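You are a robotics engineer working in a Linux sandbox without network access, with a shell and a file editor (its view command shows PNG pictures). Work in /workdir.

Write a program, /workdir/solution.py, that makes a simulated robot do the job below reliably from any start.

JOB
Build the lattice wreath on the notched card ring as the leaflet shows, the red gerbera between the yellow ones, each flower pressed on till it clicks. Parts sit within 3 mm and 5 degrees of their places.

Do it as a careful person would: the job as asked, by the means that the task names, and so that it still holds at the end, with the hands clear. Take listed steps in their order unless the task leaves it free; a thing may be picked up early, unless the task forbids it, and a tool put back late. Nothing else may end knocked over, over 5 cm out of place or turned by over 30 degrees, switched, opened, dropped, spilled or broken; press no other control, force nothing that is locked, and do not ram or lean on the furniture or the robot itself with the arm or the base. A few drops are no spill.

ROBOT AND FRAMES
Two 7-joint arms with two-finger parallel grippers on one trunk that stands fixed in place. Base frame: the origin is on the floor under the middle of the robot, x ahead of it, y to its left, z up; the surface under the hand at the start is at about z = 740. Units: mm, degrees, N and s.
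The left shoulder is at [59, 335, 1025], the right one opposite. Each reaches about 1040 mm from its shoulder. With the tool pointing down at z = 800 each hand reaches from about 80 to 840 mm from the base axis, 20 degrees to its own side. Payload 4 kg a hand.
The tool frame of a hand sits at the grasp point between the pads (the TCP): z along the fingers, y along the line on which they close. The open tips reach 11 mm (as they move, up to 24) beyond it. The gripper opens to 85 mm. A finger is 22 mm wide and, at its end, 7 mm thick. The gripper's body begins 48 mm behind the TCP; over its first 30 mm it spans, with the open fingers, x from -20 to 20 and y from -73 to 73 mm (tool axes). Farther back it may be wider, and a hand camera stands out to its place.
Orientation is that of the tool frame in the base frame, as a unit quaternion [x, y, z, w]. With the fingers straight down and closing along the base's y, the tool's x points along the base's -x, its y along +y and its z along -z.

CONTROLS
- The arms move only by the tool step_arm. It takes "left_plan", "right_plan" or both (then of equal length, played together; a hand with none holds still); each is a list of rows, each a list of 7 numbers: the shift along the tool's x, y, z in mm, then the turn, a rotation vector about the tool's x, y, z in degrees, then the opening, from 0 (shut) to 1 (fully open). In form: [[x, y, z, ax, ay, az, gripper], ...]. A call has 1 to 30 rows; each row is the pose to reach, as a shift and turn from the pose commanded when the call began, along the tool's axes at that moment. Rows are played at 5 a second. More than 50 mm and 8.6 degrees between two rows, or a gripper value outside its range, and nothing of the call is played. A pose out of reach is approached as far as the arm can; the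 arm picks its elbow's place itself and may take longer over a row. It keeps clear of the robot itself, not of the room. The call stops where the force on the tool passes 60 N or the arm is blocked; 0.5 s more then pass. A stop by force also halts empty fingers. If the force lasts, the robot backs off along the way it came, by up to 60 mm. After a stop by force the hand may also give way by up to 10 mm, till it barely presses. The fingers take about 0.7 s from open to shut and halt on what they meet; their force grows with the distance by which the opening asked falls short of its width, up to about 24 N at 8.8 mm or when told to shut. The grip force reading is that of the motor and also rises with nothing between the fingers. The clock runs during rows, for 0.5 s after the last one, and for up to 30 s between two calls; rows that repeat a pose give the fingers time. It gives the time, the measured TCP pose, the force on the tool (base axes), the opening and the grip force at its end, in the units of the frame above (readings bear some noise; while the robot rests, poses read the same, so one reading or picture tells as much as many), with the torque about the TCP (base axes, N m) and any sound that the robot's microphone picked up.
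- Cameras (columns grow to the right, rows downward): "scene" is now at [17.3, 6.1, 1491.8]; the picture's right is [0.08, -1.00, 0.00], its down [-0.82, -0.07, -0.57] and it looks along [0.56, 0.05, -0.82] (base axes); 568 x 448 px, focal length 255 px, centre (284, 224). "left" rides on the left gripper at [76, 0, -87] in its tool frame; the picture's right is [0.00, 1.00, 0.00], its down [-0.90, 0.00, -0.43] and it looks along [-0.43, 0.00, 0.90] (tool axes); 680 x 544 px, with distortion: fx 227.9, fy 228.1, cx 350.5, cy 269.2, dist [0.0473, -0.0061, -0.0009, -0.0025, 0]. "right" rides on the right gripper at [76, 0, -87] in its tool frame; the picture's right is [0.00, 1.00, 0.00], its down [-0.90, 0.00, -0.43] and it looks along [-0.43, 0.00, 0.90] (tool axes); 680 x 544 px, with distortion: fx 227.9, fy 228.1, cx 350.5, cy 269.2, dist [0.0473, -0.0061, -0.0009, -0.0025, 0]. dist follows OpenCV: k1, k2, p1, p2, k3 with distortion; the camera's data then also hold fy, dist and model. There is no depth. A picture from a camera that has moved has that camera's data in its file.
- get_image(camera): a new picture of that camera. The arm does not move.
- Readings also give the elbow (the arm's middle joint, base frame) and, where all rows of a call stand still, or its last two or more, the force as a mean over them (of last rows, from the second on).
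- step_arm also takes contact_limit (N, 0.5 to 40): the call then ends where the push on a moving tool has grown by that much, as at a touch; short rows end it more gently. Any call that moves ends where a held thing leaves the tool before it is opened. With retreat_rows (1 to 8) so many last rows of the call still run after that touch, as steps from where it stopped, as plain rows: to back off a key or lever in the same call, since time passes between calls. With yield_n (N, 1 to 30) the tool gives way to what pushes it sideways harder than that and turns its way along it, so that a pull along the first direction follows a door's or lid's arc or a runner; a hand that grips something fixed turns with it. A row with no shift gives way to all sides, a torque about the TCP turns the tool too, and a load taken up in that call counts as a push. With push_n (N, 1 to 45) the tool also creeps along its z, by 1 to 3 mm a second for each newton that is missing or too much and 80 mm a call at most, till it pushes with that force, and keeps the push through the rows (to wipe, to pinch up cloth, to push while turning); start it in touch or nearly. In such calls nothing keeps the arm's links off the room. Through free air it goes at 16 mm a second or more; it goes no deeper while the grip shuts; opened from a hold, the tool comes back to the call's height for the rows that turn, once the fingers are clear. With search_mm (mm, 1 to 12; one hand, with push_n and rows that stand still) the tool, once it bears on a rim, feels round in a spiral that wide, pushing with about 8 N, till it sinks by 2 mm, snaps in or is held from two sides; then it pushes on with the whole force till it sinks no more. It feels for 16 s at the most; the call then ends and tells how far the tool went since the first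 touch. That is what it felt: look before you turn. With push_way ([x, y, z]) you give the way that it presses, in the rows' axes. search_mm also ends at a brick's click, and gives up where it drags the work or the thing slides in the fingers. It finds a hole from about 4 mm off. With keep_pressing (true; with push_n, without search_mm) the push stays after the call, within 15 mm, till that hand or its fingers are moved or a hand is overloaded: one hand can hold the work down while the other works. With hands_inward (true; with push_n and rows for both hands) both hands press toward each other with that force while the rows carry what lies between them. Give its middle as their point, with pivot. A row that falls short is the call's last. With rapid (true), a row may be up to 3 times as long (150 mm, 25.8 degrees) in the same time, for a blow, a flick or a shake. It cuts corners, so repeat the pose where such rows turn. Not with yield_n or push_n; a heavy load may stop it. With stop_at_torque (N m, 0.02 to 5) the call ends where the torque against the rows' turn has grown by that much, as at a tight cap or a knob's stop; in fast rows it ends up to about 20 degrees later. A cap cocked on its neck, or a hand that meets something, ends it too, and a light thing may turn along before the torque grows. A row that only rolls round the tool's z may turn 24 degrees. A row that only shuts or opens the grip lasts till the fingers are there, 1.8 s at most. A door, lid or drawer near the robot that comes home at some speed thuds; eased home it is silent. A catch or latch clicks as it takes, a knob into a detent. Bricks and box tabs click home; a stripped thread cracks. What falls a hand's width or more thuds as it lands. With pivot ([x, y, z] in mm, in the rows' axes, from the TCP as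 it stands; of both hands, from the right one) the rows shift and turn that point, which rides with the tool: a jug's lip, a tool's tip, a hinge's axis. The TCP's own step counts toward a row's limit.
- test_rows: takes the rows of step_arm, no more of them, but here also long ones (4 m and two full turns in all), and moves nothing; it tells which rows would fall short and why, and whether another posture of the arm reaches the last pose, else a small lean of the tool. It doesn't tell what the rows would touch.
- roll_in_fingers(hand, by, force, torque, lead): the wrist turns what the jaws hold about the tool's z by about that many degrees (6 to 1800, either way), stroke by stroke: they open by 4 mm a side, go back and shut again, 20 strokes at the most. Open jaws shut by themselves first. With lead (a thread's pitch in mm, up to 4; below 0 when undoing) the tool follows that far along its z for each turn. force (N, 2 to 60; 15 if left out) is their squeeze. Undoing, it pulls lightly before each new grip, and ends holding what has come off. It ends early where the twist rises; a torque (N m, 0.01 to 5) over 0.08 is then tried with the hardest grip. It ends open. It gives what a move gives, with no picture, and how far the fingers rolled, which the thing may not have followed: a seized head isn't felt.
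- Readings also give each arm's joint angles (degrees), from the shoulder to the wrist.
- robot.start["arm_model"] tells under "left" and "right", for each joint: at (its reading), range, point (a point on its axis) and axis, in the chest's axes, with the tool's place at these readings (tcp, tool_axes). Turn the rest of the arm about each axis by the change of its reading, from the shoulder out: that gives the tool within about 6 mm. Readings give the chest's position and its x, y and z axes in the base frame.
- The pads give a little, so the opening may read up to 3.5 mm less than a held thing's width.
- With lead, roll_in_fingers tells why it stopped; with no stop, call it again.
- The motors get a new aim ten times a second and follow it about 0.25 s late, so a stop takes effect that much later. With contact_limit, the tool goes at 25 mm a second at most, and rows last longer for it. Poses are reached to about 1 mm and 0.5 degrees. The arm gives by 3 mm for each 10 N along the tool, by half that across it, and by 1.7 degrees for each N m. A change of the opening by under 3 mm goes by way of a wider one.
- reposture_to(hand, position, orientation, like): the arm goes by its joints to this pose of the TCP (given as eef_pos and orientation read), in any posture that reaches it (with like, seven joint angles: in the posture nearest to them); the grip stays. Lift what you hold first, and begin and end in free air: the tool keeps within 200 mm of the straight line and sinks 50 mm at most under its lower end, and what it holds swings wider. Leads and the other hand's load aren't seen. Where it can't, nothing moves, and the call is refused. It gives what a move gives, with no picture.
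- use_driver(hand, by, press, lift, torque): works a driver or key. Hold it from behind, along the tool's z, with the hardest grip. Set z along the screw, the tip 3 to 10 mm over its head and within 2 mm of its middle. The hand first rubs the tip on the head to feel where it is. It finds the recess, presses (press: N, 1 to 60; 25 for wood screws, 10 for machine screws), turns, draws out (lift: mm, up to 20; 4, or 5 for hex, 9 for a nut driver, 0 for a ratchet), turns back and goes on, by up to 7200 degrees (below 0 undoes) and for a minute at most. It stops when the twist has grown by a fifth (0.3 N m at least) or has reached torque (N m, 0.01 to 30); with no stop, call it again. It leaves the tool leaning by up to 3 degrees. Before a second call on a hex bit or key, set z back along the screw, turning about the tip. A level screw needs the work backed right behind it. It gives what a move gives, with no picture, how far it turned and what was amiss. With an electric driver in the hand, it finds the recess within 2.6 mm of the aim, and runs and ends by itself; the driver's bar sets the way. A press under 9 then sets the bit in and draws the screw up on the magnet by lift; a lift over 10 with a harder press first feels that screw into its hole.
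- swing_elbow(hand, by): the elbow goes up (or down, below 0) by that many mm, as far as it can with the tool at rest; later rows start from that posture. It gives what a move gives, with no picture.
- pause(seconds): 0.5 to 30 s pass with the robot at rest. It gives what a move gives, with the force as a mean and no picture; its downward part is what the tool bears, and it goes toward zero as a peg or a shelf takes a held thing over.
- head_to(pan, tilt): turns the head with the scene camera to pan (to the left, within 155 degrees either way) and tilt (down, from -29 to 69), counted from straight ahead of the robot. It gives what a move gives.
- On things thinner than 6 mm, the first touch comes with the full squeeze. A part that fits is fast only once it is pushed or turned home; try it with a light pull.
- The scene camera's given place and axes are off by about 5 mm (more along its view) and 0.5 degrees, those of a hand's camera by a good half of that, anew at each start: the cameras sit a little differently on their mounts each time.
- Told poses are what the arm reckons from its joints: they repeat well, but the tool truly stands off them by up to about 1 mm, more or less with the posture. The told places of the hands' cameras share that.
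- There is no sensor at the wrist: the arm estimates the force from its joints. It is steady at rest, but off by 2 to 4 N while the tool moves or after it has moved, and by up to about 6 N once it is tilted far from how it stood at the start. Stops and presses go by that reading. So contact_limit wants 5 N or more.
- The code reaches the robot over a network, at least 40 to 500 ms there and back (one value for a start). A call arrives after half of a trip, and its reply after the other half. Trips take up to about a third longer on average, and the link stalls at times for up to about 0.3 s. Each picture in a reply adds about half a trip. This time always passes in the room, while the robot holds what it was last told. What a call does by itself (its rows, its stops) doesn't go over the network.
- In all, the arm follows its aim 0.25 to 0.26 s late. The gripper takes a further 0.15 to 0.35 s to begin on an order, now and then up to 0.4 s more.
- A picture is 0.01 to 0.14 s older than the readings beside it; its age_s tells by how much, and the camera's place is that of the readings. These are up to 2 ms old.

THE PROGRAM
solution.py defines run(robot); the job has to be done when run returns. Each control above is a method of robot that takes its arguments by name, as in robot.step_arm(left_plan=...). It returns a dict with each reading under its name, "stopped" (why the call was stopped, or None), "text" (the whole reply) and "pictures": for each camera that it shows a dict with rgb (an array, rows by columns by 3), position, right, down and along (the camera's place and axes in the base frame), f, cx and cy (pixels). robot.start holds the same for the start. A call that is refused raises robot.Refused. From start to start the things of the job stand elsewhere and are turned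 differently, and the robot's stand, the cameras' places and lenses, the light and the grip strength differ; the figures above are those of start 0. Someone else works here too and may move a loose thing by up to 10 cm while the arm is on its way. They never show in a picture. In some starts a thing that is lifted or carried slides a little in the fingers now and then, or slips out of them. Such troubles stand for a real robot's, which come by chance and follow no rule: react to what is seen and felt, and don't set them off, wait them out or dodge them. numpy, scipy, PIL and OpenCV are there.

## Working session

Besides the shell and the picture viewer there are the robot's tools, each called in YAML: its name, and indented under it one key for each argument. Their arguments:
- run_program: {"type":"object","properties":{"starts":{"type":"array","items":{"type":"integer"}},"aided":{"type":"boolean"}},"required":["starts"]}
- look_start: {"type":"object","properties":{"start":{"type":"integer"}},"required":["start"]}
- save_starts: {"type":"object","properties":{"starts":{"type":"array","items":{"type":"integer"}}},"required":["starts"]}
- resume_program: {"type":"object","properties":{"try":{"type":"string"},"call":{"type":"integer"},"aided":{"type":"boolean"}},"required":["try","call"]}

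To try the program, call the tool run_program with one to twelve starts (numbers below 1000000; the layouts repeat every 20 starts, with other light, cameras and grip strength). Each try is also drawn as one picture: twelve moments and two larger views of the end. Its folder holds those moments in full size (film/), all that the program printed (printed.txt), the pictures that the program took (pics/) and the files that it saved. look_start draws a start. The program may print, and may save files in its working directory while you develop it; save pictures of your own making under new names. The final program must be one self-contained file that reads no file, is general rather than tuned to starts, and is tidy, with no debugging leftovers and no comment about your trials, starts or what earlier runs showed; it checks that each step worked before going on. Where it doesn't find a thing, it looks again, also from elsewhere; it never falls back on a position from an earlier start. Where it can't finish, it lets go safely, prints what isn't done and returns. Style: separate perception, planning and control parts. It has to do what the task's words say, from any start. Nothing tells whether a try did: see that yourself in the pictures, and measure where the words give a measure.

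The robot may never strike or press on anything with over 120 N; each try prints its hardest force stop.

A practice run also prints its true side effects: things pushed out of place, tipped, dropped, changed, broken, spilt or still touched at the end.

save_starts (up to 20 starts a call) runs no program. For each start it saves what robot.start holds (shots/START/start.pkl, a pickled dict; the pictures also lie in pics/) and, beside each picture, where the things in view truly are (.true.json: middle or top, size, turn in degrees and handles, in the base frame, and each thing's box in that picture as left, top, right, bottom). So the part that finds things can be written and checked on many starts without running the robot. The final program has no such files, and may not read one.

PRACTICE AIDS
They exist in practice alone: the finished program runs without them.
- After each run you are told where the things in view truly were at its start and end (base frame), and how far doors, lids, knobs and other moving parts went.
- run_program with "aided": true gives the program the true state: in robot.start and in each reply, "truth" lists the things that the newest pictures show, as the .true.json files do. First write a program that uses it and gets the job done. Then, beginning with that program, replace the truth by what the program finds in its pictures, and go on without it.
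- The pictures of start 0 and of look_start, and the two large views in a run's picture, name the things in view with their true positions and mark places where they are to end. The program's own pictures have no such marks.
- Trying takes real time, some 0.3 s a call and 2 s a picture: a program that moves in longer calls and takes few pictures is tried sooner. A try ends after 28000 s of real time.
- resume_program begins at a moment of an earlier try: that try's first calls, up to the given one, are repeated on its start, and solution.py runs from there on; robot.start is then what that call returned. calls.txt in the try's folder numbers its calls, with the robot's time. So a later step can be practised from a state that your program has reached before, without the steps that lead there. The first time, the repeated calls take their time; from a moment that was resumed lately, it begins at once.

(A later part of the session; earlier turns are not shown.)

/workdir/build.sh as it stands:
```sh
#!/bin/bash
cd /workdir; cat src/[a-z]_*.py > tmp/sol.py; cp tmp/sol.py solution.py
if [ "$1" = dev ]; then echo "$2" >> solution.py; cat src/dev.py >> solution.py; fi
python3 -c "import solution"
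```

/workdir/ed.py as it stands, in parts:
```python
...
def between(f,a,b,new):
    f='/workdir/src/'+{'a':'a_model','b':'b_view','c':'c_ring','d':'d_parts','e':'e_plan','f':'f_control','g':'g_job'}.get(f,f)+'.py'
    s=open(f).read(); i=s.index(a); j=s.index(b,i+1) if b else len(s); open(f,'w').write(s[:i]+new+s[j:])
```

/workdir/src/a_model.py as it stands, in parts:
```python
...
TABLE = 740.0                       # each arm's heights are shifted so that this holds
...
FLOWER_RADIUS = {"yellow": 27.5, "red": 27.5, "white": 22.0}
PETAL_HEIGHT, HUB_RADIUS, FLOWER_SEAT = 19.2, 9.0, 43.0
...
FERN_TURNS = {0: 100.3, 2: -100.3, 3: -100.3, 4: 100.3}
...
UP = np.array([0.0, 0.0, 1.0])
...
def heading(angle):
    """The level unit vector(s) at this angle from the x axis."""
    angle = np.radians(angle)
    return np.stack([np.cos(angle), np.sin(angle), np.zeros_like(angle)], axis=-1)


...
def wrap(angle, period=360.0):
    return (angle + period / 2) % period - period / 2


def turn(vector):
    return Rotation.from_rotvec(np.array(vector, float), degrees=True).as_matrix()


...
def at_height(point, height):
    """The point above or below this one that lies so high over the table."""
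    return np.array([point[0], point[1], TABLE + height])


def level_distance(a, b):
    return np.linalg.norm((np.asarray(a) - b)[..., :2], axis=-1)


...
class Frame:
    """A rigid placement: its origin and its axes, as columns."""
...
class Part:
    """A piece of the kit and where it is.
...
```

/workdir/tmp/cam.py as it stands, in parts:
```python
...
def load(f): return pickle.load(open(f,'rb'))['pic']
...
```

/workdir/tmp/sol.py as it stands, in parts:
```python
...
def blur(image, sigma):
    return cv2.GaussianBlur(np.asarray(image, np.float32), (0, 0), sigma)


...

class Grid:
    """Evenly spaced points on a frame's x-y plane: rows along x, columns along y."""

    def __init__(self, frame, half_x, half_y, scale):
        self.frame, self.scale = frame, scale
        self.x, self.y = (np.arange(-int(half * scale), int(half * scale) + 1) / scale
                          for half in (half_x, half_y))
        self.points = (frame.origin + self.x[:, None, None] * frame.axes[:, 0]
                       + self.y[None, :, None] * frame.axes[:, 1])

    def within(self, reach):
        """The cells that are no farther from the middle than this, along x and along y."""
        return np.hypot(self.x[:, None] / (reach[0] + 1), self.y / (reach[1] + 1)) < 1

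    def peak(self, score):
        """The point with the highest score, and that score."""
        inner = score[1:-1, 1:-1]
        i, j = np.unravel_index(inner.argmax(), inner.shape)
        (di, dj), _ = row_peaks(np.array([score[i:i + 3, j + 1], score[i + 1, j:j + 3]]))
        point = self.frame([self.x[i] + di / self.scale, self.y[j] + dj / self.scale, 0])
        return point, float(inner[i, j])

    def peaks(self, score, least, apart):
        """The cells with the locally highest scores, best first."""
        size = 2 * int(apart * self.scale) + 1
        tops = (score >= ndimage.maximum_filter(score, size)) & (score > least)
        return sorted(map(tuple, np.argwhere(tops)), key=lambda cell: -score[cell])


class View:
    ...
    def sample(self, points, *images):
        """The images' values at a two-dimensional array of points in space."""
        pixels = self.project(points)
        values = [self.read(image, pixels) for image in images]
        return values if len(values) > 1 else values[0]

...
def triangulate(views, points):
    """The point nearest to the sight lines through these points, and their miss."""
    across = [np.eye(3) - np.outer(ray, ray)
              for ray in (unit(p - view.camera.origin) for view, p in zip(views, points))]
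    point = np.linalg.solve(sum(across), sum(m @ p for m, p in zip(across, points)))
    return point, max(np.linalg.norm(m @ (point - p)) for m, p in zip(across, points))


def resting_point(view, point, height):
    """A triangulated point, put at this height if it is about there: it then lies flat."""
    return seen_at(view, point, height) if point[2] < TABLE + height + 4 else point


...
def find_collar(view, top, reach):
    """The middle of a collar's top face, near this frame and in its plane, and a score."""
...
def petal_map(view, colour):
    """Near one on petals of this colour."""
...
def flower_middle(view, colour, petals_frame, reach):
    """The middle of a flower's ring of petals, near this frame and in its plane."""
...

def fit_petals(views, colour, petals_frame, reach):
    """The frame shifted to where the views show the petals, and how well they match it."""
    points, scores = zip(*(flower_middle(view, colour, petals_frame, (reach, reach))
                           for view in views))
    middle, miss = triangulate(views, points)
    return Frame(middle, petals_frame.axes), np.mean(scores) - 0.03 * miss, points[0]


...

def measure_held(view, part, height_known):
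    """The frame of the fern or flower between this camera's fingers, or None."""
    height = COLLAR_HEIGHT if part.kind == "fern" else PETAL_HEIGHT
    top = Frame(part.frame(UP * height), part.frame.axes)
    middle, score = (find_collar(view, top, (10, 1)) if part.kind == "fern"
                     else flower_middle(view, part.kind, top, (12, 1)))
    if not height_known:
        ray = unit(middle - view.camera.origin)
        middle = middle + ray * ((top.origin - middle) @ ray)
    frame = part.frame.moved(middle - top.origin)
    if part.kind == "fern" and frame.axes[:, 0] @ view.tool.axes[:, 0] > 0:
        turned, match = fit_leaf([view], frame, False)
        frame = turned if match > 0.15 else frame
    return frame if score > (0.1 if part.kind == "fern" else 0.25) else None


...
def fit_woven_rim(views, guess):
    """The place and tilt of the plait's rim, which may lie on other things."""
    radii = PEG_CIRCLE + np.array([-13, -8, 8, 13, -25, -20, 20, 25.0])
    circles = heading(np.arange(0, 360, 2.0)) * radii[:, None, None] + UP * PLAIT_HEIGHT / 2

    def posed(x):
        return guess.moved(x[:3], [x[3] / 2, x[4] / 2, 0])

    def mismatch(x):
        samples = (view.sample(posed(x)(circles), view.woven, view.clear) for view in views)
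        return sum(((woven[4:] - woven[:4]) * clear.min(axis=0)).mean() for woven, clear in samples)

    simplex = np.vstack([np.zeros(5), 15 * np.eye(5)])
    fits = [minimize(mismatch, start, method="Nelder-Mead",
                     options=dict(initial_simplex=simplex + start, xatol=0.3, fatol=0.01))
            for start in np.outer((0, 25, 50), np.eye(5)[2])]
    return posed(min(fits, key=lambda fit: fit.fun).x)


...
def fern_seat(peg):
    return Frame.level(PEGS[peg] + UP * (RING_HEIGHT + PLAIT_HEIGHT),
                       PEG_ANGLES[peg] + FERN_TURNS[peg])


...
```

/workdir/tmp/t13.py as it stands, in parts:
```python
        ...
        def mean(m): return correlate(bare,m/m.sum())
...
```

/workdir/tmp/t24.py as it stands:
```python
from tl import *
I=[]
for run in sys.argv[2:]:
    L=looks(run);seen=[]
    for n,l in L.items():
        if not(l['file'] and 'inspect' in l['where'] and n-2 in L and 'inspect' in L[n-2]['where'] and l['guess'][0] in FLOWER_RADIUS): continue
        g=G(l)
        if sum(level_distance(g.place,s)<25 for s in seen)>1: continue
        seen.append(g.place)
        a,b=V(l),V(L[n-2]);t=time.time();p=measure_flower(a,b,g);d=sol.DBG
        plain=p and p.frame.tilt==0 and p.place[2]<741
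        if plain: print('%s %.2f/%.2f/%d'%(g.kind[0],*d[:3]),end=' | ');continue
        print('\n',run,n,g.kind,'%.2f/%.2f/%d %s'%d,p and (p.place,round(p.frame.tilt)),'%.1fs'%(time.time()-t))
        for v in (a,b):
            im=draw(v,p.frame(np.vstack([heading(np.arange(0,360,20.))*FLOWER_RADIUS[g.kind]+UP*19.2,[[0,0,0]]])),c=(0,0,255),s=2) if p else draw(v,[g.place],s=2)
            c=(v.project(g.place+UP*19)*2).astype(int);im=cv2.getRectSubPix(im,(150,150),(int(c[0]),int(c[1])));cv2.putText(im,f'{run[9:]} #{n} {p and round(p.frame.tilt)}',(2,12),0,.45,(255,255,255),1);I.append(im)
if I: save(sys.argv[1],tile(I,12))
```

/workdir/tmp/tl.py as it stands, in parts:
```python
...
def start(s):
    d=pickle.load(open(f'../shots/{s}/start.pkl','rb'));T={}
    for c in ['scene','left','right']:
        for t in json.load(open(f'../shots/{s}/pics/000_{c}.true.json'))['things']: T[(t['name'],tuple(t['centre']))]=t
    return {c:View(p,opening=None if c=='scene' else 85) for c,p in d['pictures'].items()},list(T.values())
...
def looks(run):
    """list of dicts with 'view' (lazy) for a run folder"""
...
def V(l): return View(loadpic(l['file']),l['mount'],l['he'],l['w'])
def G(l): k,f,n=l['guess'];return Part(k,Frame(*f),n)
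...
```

```bash
cd /workdir; cat > tmp/e1.py <<'EOF'
import sys; sys.path.insert(0,'/workdir'); from ed import *
between('d','def fit_petals','def measure_held', '''def fit_petals(views, guess):
    """The frame of a flower's petals, level unless they are clearly tipped, and its score."""
    maps = [blur(petal_map(view, guess.kind) * view.clear, 1.0) for view in views]
    radii = FLOWER_RADIUS[guess.kind] + np.array([-10, -7, -4.5, -2.5, 0.5, 2.5, 5, 8])
    circles = heading(np.arange(0, 360, 5.0)) * radii[:, None, None]

    def posed(x):
        return Frame(x[:3], turn([*2 * x[3:], 0]))

    def mismatch(x):
        samples = np.array([view.sample(posed(x)(circles), m) for view, m in zip(views, maps)])
        return samples[:, 4:].mean() - samples[:, :4].mean()

    def fit(start, cost=mismatch):
        return descend(cost, start, 5.0, 0.1)

    def middle_at(height):
        plane = Frame.level(at_height(guess.place, height), 0)
        return triangulate(views, [flower_middle(v, guess.kind, plane, (25, 25))[0] for v in views])[0]

    level = min((fit(middle_at(height), lambda x: mismatch(np.r_[x, 0, 0])) for height in (15, 35, 60)),
                key=lambda result: result.fun)
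    tipped = min((fit(np.r_[level.x, 18 * way[:2]]) for way in heading(np.arange(0, 360, 90.0))),
                 key=lambda result: result.fun)
    global DBG; DBG = (-level.fun, -tipped.fun, posed(tipped.x).tilt, 0)
    if posed(tipped.x).tilt > 12 and tipped.fun < level.fun - 0.04:
        return posed(tipped.x), -tipped.fun
    return Frame.level(level.x, 0), -level.fun


def hub_shows(view, petals_frame):
    """Whether the green hub, not the heart, is on the side of the petals that z points to."""
    hub = Grid(petals_frame @ Frame.level(UP * 0.7 * PETAL_HEIGHT, 0), 6, 6, 2)
    face = Grid(petals_frame, 6, 6, 2)
    return min(view.sample(grid.points, view.leafy).mean() for grid in (hub, face)) > 0.25


def measure_flower(above, aside, guess):
    """A flower's pose, from a view from over it and one from the side. It may be tipped."""
    petals, score = fit_petals([above, aside], guess)
    if score < 0.4 or not -8 < petals.origin[2] - TABLE < 80:
        return None
    if hub_shows(above, petals):
        petals = petals @ Frame(np.zeros(3), turn([180, 0, 0]))
    elif petals.tilt == 0:
        petals = Frame.level(resting_point(above, petals.origin, PETAL_HEIGHT), 0)
    return Part(guess.kind, petals @ Frame.level(-UP * PETAL_HEIGHT, 0))


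''')
sub('b','class Grid:','''def descend(cost, start, stride, precision):
    """Minimises a rough cost from this start; the result has x and fun."""
    simplex = start + stride * np.vstack([np.zeros(len(start)), np.eye(len(start))])
    return minimize(cost, start, method="Nelder-Mead",
                    options=dict(initial_simplex=simplex, xatol=precision, fatol=0.01))


class Grid:''')
between('d','    simplex = np.vstack([np.zeros(5), 15','    return posed(min(fits','''    fits = [descend(mismatch, start, 15.0, 0.3) for start in np.outer((0, 25, 50), np.eye(5)[2])]
''')
EOF
python3 tmp/e1.py; ./build.sh dev; cd tmp; export OMP_NUM_THREADS=1; python3 t24.py o.png 013_start10 013_start11 013_start13 013_start15 013_start17 013_start18 013_start4 013_start7 014_start23 014_start28 014_start21
```

```text
y 0.89/0.90/6 | r 0.91/0.91/2 | y 0.90/0.91/7 | w 0.94/0.94/6 | 
 013_start10 490 white 0.81/0.82/5 0 (array([306.76, 117.65, 772.3 ]), 180) 0.2s

 013_start10 500 white 0.74/0.74/3 0 (array([307.45, 114.81, 771.25]), 180) 0.2s
w 0.92/0.93/4 | 
 013_start10 651 white 0.80/0.80/5 0 (array([292.61,  90.46, 771.53]), 180) 0.2s

 013_start10 661 white 0.70/0.72/13 0 (array([292.09,  82.41, 769.7 ]), 180) 0.2s
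y 0.90/0.91/6 | 
 013_start13 540 yellow 0.88/0.89/7 0 (array([555.98, 400.04, 770.  ]), 180) 0.2s

 013_start13 550 yellow 0.88/0.89/5 0 (array([547.7 , 397.9 , 769.46]), 180) 0.2s

 013_start13 570 yellow 0.88/0.89/9 0 (array([527.8 , 391.77, 769.58]), 180) 0.2s
y 0.89/0.90/6 | 
 013_start13 593 yellow 0.50/0.84/38 0 (array([644.25, 195.79, 749.73]), 38) 0.3s

 013_start13 599 yellow 0.64/0.84/38 0 (array([644.77, 196.72, 749.43]), 38) 0.2s

 013_start13 667 red 0.19/0.29/58 0 None 0.3s
r 0.91/0.91/1 | 
 013_start13 694 yellow 0.88/0.89/5 0 (array([521.49, 389.51, 769.28]), 180) 0.2s

 013_start13 774 yellow 0.48/0.56/23 0 (array([508.76,  88.09, 795.86]), 157) 0.2s

 013_start13 780 yellow 0.48/0.51/17 0 (array([516.04,  83.48, 799.34]), 180) 0.2s

 013_start13 788 yellow 0.86/0.88/9 0 (array([505.84, 383.64, 769.62]), 180) 0.2s

 013_start13 804 yellow 0.88/0.88/4 0 (array([500.56, 382.07, 769.18]), 180) 0.2s

 013_start13 818 yellow 0.87/0.89/8 0 (array([493.06, 381.25, 769.74]), 180) 0.2s
w 0.93/0.94/4 | w 0.92/0.92/4 | y 0.89/0.90/7 | 
 013_start15 369 yellow 0.78/0.78/3 0 (array([590.06, 128.39, 774.42]), 0) 0.2s

 013_start15 375 yellow 0.70/0.72/11 0 (array([591.31, 127.17, 775.38]), 0) 0.3s
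y 0.90/0.91/6 | r 0.91/0.91/2 | w 0.63/0.65/13 | w 0.93/0.93/4 | 
 013_start15 534 white 0.92/0.92/1 0 (array([428.38, 170.66, 784.45]), 0) 0.2s

 013_start15 540 white 0.93/0.93/2 0 (array([428.83, 170.13, 783.9 ]), 0) 0.2s
w 0.93/0.93/4 | 
 013_start15 571 white 0.91/0.92/2 0 (array([490.46, 196.96, 773.9 ]), 0) 0.2s

 013_start15 577 white 0.91/0.92/3 0 (array([491.36, 196.37, 774.43]), 0) 0.2s

 013_start15 599 white 0.12/0.82/1 0 None 0.2s

 013_start15 615 white 0.24/0.32/52 0 None 0.3s
y 0.89/0.90/8 | r 0.91/0.91/3 | r 0.91/0.91/2 | 
 013_start17 424 red 0.91/0.91/2 0 (array([585.58, -37.19, 783.4 ]), 0) 0.2s

 013_start17 430 red 0.90/0.90/2 0 (array([585.97, -37.15, 783.84]), 0) 0.2s

 013_start17 454 red 0.91/0.91/1 0 (array([585.56, -37.27, 783.46]), 0) 0.2s

 013_start17 466 red 0.90/0.90/3 0 (array([586.47, -37.06, 783.99]), 0) 0.2s
y 0.89/0.90/7 | 
 013_start17 537 yellow 0.57/0.63/28 0 (array([483.91, 146.31, 760.06]), 29) 0.2s

 013_start17 543 yellow 0.61/0.65/21 0 (array([485.88, 139.24, 757.57]), 0) 0.2s
w 0.89/0.90/2 | w 0.93/0.93/5 | w 0.92/0.93/5 | 
 013_start17 661 white 0.65/0.67/11 0 (array([534.63, 136.09, 786.56]), 180) 0.2s

 013_start17 669 white 0.66/0.68/11 0 (array([535.24, 135.66, 785.46]), 180) 0.2s
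y 0.89/0.90/8 | 
 013_start18 318 yellow 0.60/0.90/29 0 (array([545.17, 158.93, 744.11]), 29) 0.3s

 013_start18 338 yellow 0.58/0.90/31 0 (array([544.22, 158.83, 744.73]), 31) 0.3s

 013_start18 356 yellow 0.57/0.65/39 0 (array([593.43,  36.47, 764.51]), 39) 0.3s

 013_start18 362 yellow 0.40/0.56/46 0 (array([595.53,  36.9 , 761.59]), 47) 0.3s
y 0.90/0.91/7 | r 0.92/0.92/3 | 
 013_start18 411 red 0.50/0.85/57 0 (array([589.71,  -0.98, 771.23]), 58) 0.2s

 013_start18 419 red 0.27/0.60/44 0 (array([582.09,  -4.15, 762.8 ]), 45) 0.2s

 013_start18 469 red 0.74/0.89/31 0 (array([566.1 ,  15.11, 758.37]), 31) 0.2s

 013_start18 479 red 0.59/0.75/27 0 (array([546.94,  22.23, 751.71]), 28) 0.2s

 013_start18 524 yellow 0.53/0.62/23 0 (array([545.83,  59.47, 760.92]), 23) 0.2s

 013_start18 532 yellow 0.49/0.54/17 0 (array([546.94,  63.04, 753.44]), 18) 0.2s

 013_start18 586 yellow 0.63/0.66/8 0 (array([590.71,  15.66, 785.05]), 0) 0.3s

 013_start18 598 yellow 0.69/0.71/7 0 (array([587.87,  15.26, 785.46]), 0) 0.3s
w 0.92/0.92/6 | 
 013_start18 651 white 0.80/0.92/36 0 (array([431.3 , 128.36, 760.95]), 37) 0.2s

 013_start18 659 white 0.82/0.91/34 0 (array([430.35, 128.1 , 759.66]), 34) 0.2s
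w 0.92/0.93/5 | w 0.92/0.93/5 | y 0.90/0.90/6 | 
 013_start4 485 yellow 0.61/0.69/29 0 (array([460.7 , -22.59, 760.  ]), 30) 0.3s

 013_start4 491 yellow 0.54/0.57/10 0 (array([458.52, -30.65, 746.51]), 0) 0.3s
y 0.89/0.90/6 | r 0.91/0.91/2 | w 0.93/0.94/6 | w 0.92/0.93/3 | 
 013_start4 693 white 0.17/0.56/57 0 (array([290.98,   7.38, 761.03]), 57) 0.2s

 013_start4 729 white 0.17/0.56/56 0 (array([291.57,   7.08, 759.5 ]), 57) 0.3s

 013_start7 454 yellow 0.92/0.92/7 0 (array([350.01, 246.22, 744.99]), 0) 0.3s
r 0.91/0.91/3 | y 0.88/0.89/6 | w 0.93/0.94/4 | w 0.92/0.93/3 | w 0.92/0.92/4 | 
 014_start23 358 yellow 0.52/0.88/30 0 (array([508.45, 282.51, 744.59]), 30) 0.2s
y 0.90/0.91/6 | r 0.91/0.91/2 | 
 014_start23 394 yellow 0.63/0.90/30 0 (array([509.14, 282.91, 743.96]), 30) 0.2s

 014_start23 411 yellow 0.55/0.90/31 0 (array([512.08, 282.69, 744.56]), 31) 0.3s
w 0.92/0.93/4 | w 0.92/0.93/3 | y 0.89/0.91/6 | r 0.92/0.92/3 | y 0.92/0.92/4 | w 0.92/0.92/5 | w 0.92/0.93/6 | y 0.89/0.90/7 | r 0.91/0.91/3 | y 0.89/0.90/5 | w 0.92/0.93/5 | w 0.92/0.93/5 | 
```

View /workdir/tmp/o.png

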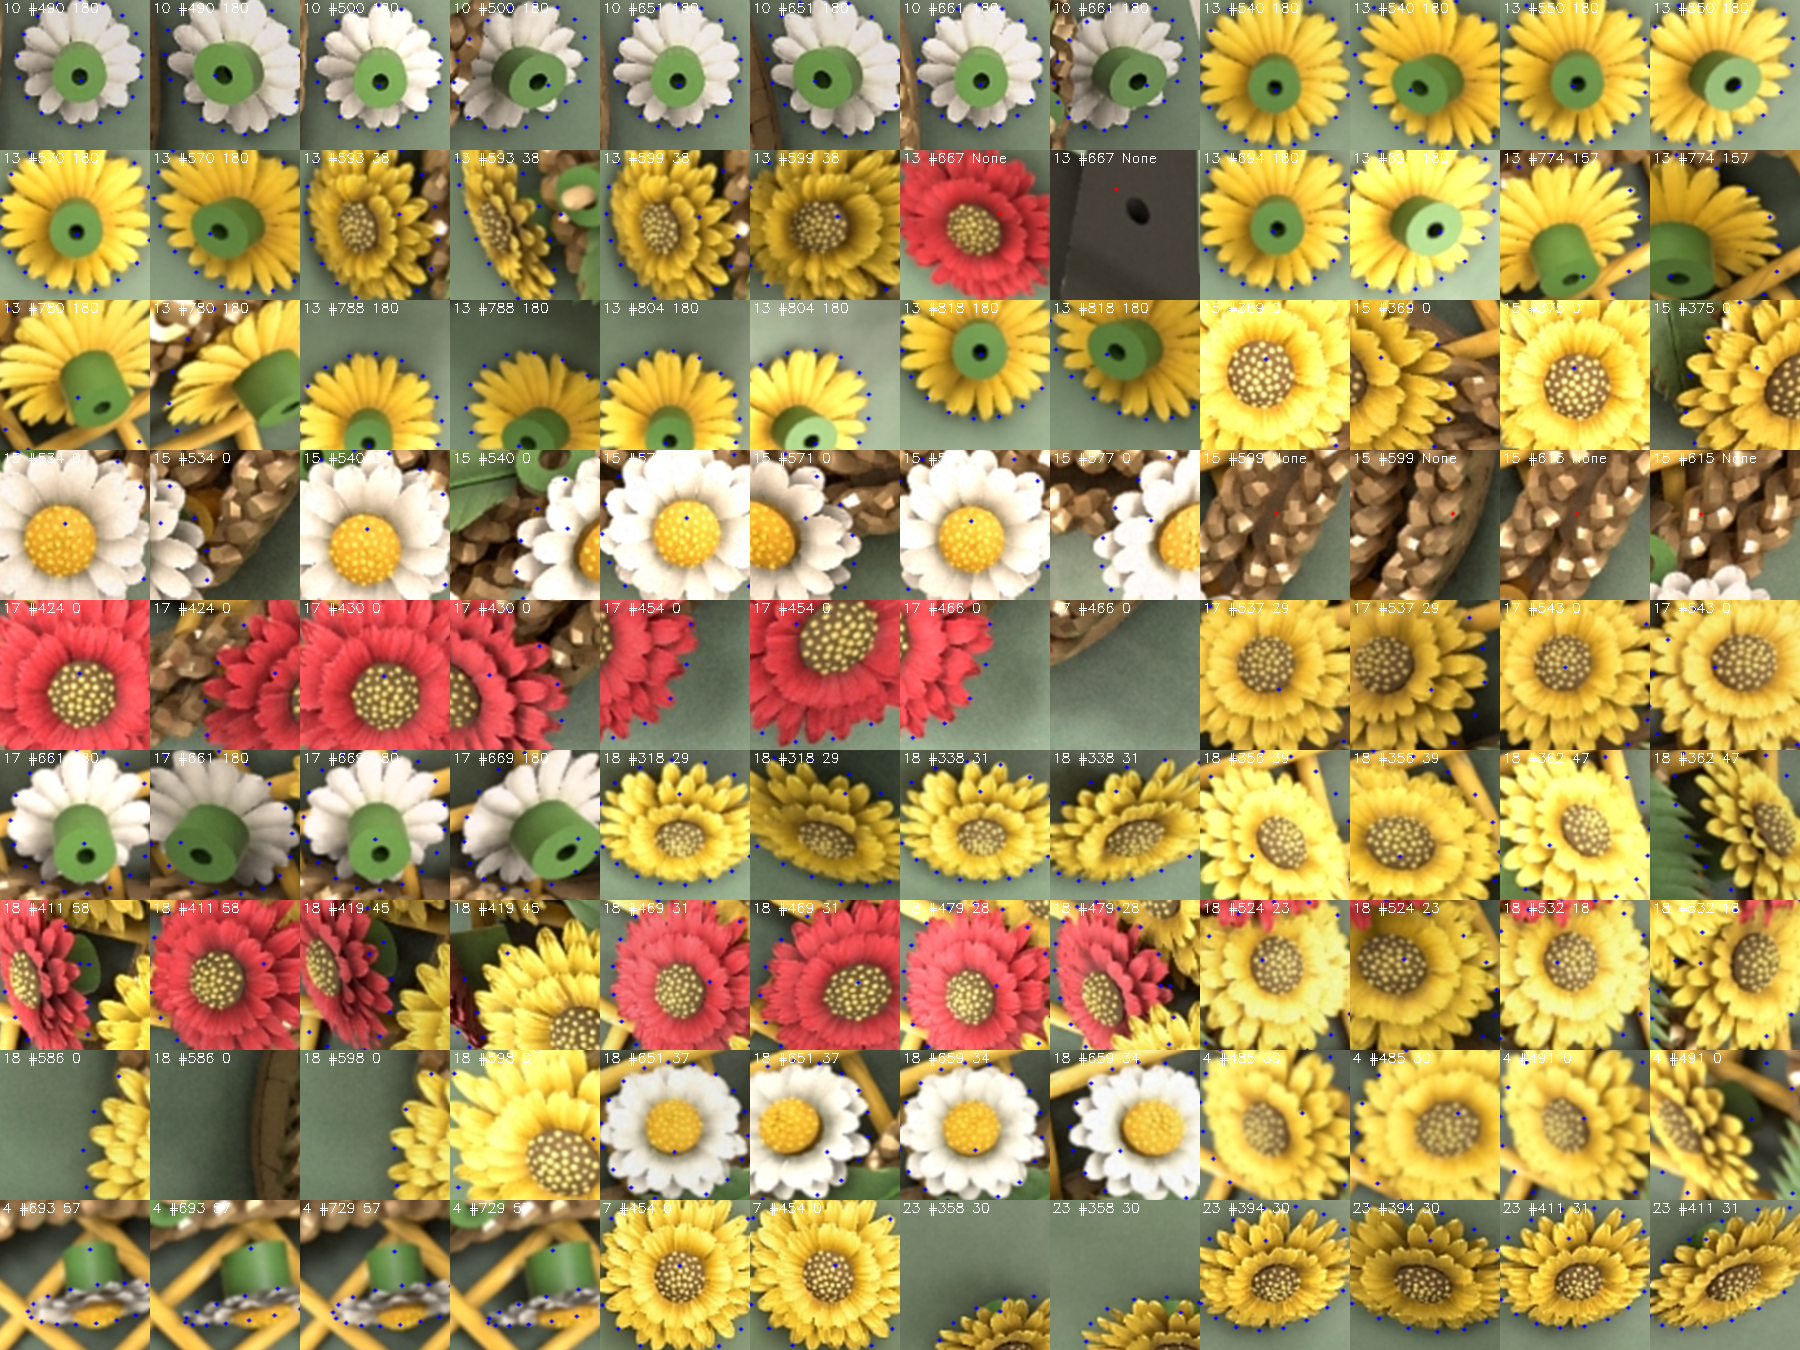

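```bash
cd /workdir/tmp; export OMP_NUM_THREADS=1; cat > t25.py <<'EOF'
from tl import *
seen=set()
for s in range(20):
    try: _,T=start(s)
    except Exception as e: continue
    for t in T:
        if t['name'] not in seen and 'stick' not in t['name']: seen.add(t['name']);print(t)
for run,ns in (('013_start10',[490,500,651]),('013_start13',[540,550,570,694]),('013_start7',[454])):
    L=looks(run)
    for n in ns:
        l=L[n];a,b=V(l),V(L[n-2]);g=G(l);f,sc=fit_petals([a,b],g)
        top=Frame.level(at_height(f.origin,24),0)
        P=[find_collar(v,top,(12,12)) for v in (a,b)]
        print(run,n,f.origin,triangulate([a,b],[p[0] for p in P]),[p[1] for p in P],[(t['name'],t['centre'],t['tilt']) for t in l['truth'] if level_distance(np.array(t['centre']),f.origin)<30])
for run in ('014_start21','014_start28','014_start25'):
    L=looks(run)
    for n,l in L.items():
        if not(l['file'] and 'inspect' in l['where'] and n-2 in L and 'inspect' in L[n-2]['where'] and l['guess'][0] in FLOWER_RADIUS): continue
        a,b=V(l),V(L[n-2]);g=G(l);f,sc=fit_petals([a,b],g);p=measure_flower(a,b,g)
        print(run,n,g.kind,f.origin,p.place,[(t['name'],t['centre'],t['tilt']) for t in l['truth'] if level_distance(np.array(t['centre']),f.origin)<30])
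EOF
python3 t25.py
```

```text
{'name': 'notched card ring', 'centre': [397.0, 50.0, 766.0], 'size': [288.0, 288.0, 53.0], 'yaw': -90.0, 'tilt': 0, 'foot_top_z': [740.0, 793.0], 'box': [379, 54, 598, 269]}
{'name': 'bronze plait', 'centre': [405.0, 377.0, 747.0], 'size': [293.0, 293.0, 14.0], 'yaw': -89.0, 'tilt': 0, 'foot_top_z': [740.0, 754.0], 'box': [577, 75, 701, 271]}
{'name': 'fern sprig', 'centre': [601.0, 145.0, 744.0], 'size': [109.0, 40.0, 9.0], 'yaw': 90.0, 'tilt': 0, 'foot_top_z': [740.0, 749.0], 'box': [466, 283, 521, 301]}
013_start10 490 [306.76 117.65 753.1 ] (array([307.45, 118.29, 764.18]), np.float64(0.05088909566743788)) [0.3701052963733673, 0.4191344976425171] []
013_start10 500 [307.45 114.81 752.05] (array([307.33, 115.85, 763.78]), np.float64(0.038429192759828104)) [0.39755773544311523, 0.40105485916137695] []
013_start10 651 [292.61  90.46 752.33] (array([293.22,  90.95, 764.06]), np.float64(0.020959205879194698)) [0.4004477560520172, 0.4213275611400604] []
013_start13 540 [555.98 400.04 750.8 ] (array([555.45, 400.79, 764.25]), np.float64(0.19898108568968742)) [0.33820825815200806, 0.34884321689605713] []
013_start13 550 [547.7  397.9  750.26] (array([544.84, 399.12, 760.57]), np.float64(0.10764227624147804)) [0.3465171754360199, 0.29618802666664124] []
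013_start13 570 [527.8  391.77 750.38] (array([527.09, 392.43, 764.08]), np.float64(0.3094025667202958)) [0.34629759192466736, 0.35754334926605225] []
013_start13 694 [521.49 389.51 750.08] (array([518.84, 390.42, 761.13]), np.float64(0.11715582357834164)) [0.3441660702228546, 0.28714683651924133] []
013_start7 454 [350.01 246.22 764.19] (array([352.37, 242.73, 782.55]), np.float64(4.7320922859272265)) [5.636435762568226e-11, 9.835104258781868e-11] []
014_start21 321 yellow [396.14 265.04 760.81] [396.35 265.38 740.  ] []
014_start21 336 red [608.4  370.96 758.35] [608.57 370.81 740.  ] []
014_start21 351 yellow [640.43 237.6  761.56] [640.75 238.12 740.  ] []
014_start21 366 white [321.74 162.89 760.57] [321.92 163.18 740.  ] []
014_start21 381 white [487.07 168.06 760.39] [487.23 168.3  740.  ] []
014_start28 375 yellow [542.7  290.5  759.41] [542.7  290.55 740.  ] []
014_start28 390 red [510.5  432.5  757.58] [510.58 432.14 740.  ] []
014_start28 406 yellow [355.28 432.41 760.85] [355.11 432.72 740.  ] []
014_start28 422 white [321.07 263.06 760.68] [321.37 262.88 740.  ] []
014_start28 438 white [700.63 317.49 760.67] [700.55 317.82 740.  ] []
014_start25 313 yellow [439.4  307.9  760.08] [439.4  308.12 740.  ] []
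014_start25 328 red [533.43 352.76 758.18] [533.46 352.51 740.  ] []
014_start25 343 yellow [447.69 452.72 759.54] [447.66 452.79 740.  ] []
014_start25 358 white [329.36 207.42 764.17] [329.36 207.42 744.97] []
014_start25 373 white [678.92 326.3  760.41] [678.88 326.58 740.  ] []
```

```bash
cd /workdir/tmp; export OMP_NUM_THREADS=1; cat > t26.py <<'EOF'
from tl import *
for d in sorted(glob.glob('../runs/01[34]*')):
    L=pickle.load(open(d+'/log.pkl','rb'));last={};n_str=sum('straighten_fern' in l['where'] for l in L)
    for l in L:
        R=[t for t in l['truth'] if 'ring' in t['name']]
        if not R or not l['ring']: continue
        ring=Frame.level(at_height(R[0]['centre'],0),R[0]['yaw']+90)
        for t in l['truth']:
            if 'fern' in t['name'] and t['centre'][2]>770:
                c=np.array(t['centre'])-46.5*heading(float(t['yaw']))
                for p in FERN_TURNS:
                    s=ring@fern_seat(p)
                    if level_distance(c,s.origin)<5 and t['centre'][2]<780:
                        e=round(wrap(t['yaw']-s.yaw))
                        if p not in last or abs(last[p][-1][1]-e)>1: last.setdefault(p,[]).append((l['n'],e))
    print(d[8:],n_str,last)
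d=pickle.load(open('../shots/0/start.pkl','rb'));print([ (j['range']) for j in d['arm_model']['left']['joints']] if 'joints' in d['arm_model']['left'] else d['arm_model']['left'])
EOF
python3 t26.py
```

```text
013_start10 4 {0: [(369, 0), (583, -8)], 4: [(387, 0), (576, 2), (583, 11)], 2: [(408, 0), (583, 4)], 3: [(428, 0), (583, -4)]}
013_start11 0 {}
013_start13 4 {0: [(310, -1)], 2: [(381, -1), (417, 4), (480, -16), (511, -18)], 3: [(398, 0), (511, 2)], 4: [(521, -1)]}
013_start15 4 {4: [(239, 0), (291, 2), (299, 6), (315, 9), (342, 13)], 3: [(270, 1), (299, -22)], 0: [(334, 1)], 2: [(351, 0)]}
013_start17 4 {3: [(293, 0)], 0: [(311, 0)], 4: [(342, 1)], 2: [(376, 0), (689, 2)]}
013_start18 4 {4: [(245, 0), (435, 2)], 3: [(263, 0), (314, -3), (860, -1)], 2: [(280, 1), (435, 3)], 0: [(300, 0), (435, -2), (465, -7), (474, -14), (538, -11), (554, -3)]}
013_start4 3 {0: [(253, 1), (553, -1)], 4: [(334, 0)], 3: [(352, 0)]}
013_start7 3 {3: [(286, 0)], 4: [(304, 0)], 0: [(325, 0)]}
014_start20 4 {3: [(267, 0)], 4: [(285, -1)], 0: [(303, 0)], 2: [(327, 0)]}
014_start21 4 {0: [(258, 1)], 3: [(275, 0)], 4: [(295, -1)], 2: [(316, 1)]}
014_start22 6 {0: [(296, 0)], 4: [(315, -4), (323, 0)], 2: [(340, -4), (349, 1)], 3: [(381, -1)]}
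014_start23 4 {4: [(298, 0)], 3: [(317, 1)], 0: [(334, 0)], 2: [(354, 0)]}
014_start24 4 {0: [(256, 0)], 4: [(274, 0)], 3: [(292, 0)], 2: [(309, 1)]}
014_start25 4 {4: [(251, -1)], 3: [(270, 0)], 2: [(287, 1)], 0: [(308, 0)]}
014_start26 4 {3: [(257, 0)], 0: [(276, 1)], 2: [(298, 0)], 4: [(319, 1)]}
014_start27 4 {3: [(262, 0)], 0: [(280, 1)], 4: [(301, 0)], 2: [(337, 0)]}
014_start28 5 {3: [(291, 0)], 0: [(323, -1)], 2: [(343, 2), (351, 0)], 4: [(371, 0)]}
014_start29 4 {3: [(260, 0)], 0: [(289, 1)], 2: [(306, 1)], 4: [(326, 0)]}
014_start30 4 {0: [(289, 0)], 4: [(306, 1)], 3: [(326, 1)], 2: [(343, -1)]}
014_start31 4 {3: [(280, 1)], 4: [(298, 1)], 0: [(316, -1)], 2: [(346, 0), (414, 2)]}
{'at': [-13.98, 18.75, -33.41, 82.72, 10.46, 81.55, 160.42], 'range': [[-175.0, 175.0], [-126.0, 126.0], [-175.0, 175.0], [2.0, 145.0], [-175.0, 175.0], [-117.0, 117.0], [-175.0, 175.0]], 'point': [[60.0, 330.0, -128.4], [58.7, 335.2, 0.0], [122.8, 357.7, 199.2], [186.4, 368.1, 399.6], [378.8, 293.2, 370.3], [477.5, 258.0, 354.8], [477.8, 258.2, 187.3]], 'axis': [[0.0, 0.0, -1.0], [-0.2416, 0.9704, 0.0], [0.3118, 0.0776, 0.947], [0.3043, 0.936, -0.177], [0.9323, -0.3308, -0.146], [0.3347, 0.9423, 0.0027], [0.0018, 0.0022, -1.0]], 'slides': [False, False, False, False, False, False, False], 'tcp': [478.0, 258.5, 45.3], 'tool_axes': [[-1.0, -0.0004, -0.0018], [-0.0004, 1.0, 0.0022], [0.0018, 0.0022, -1.0]]}
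```

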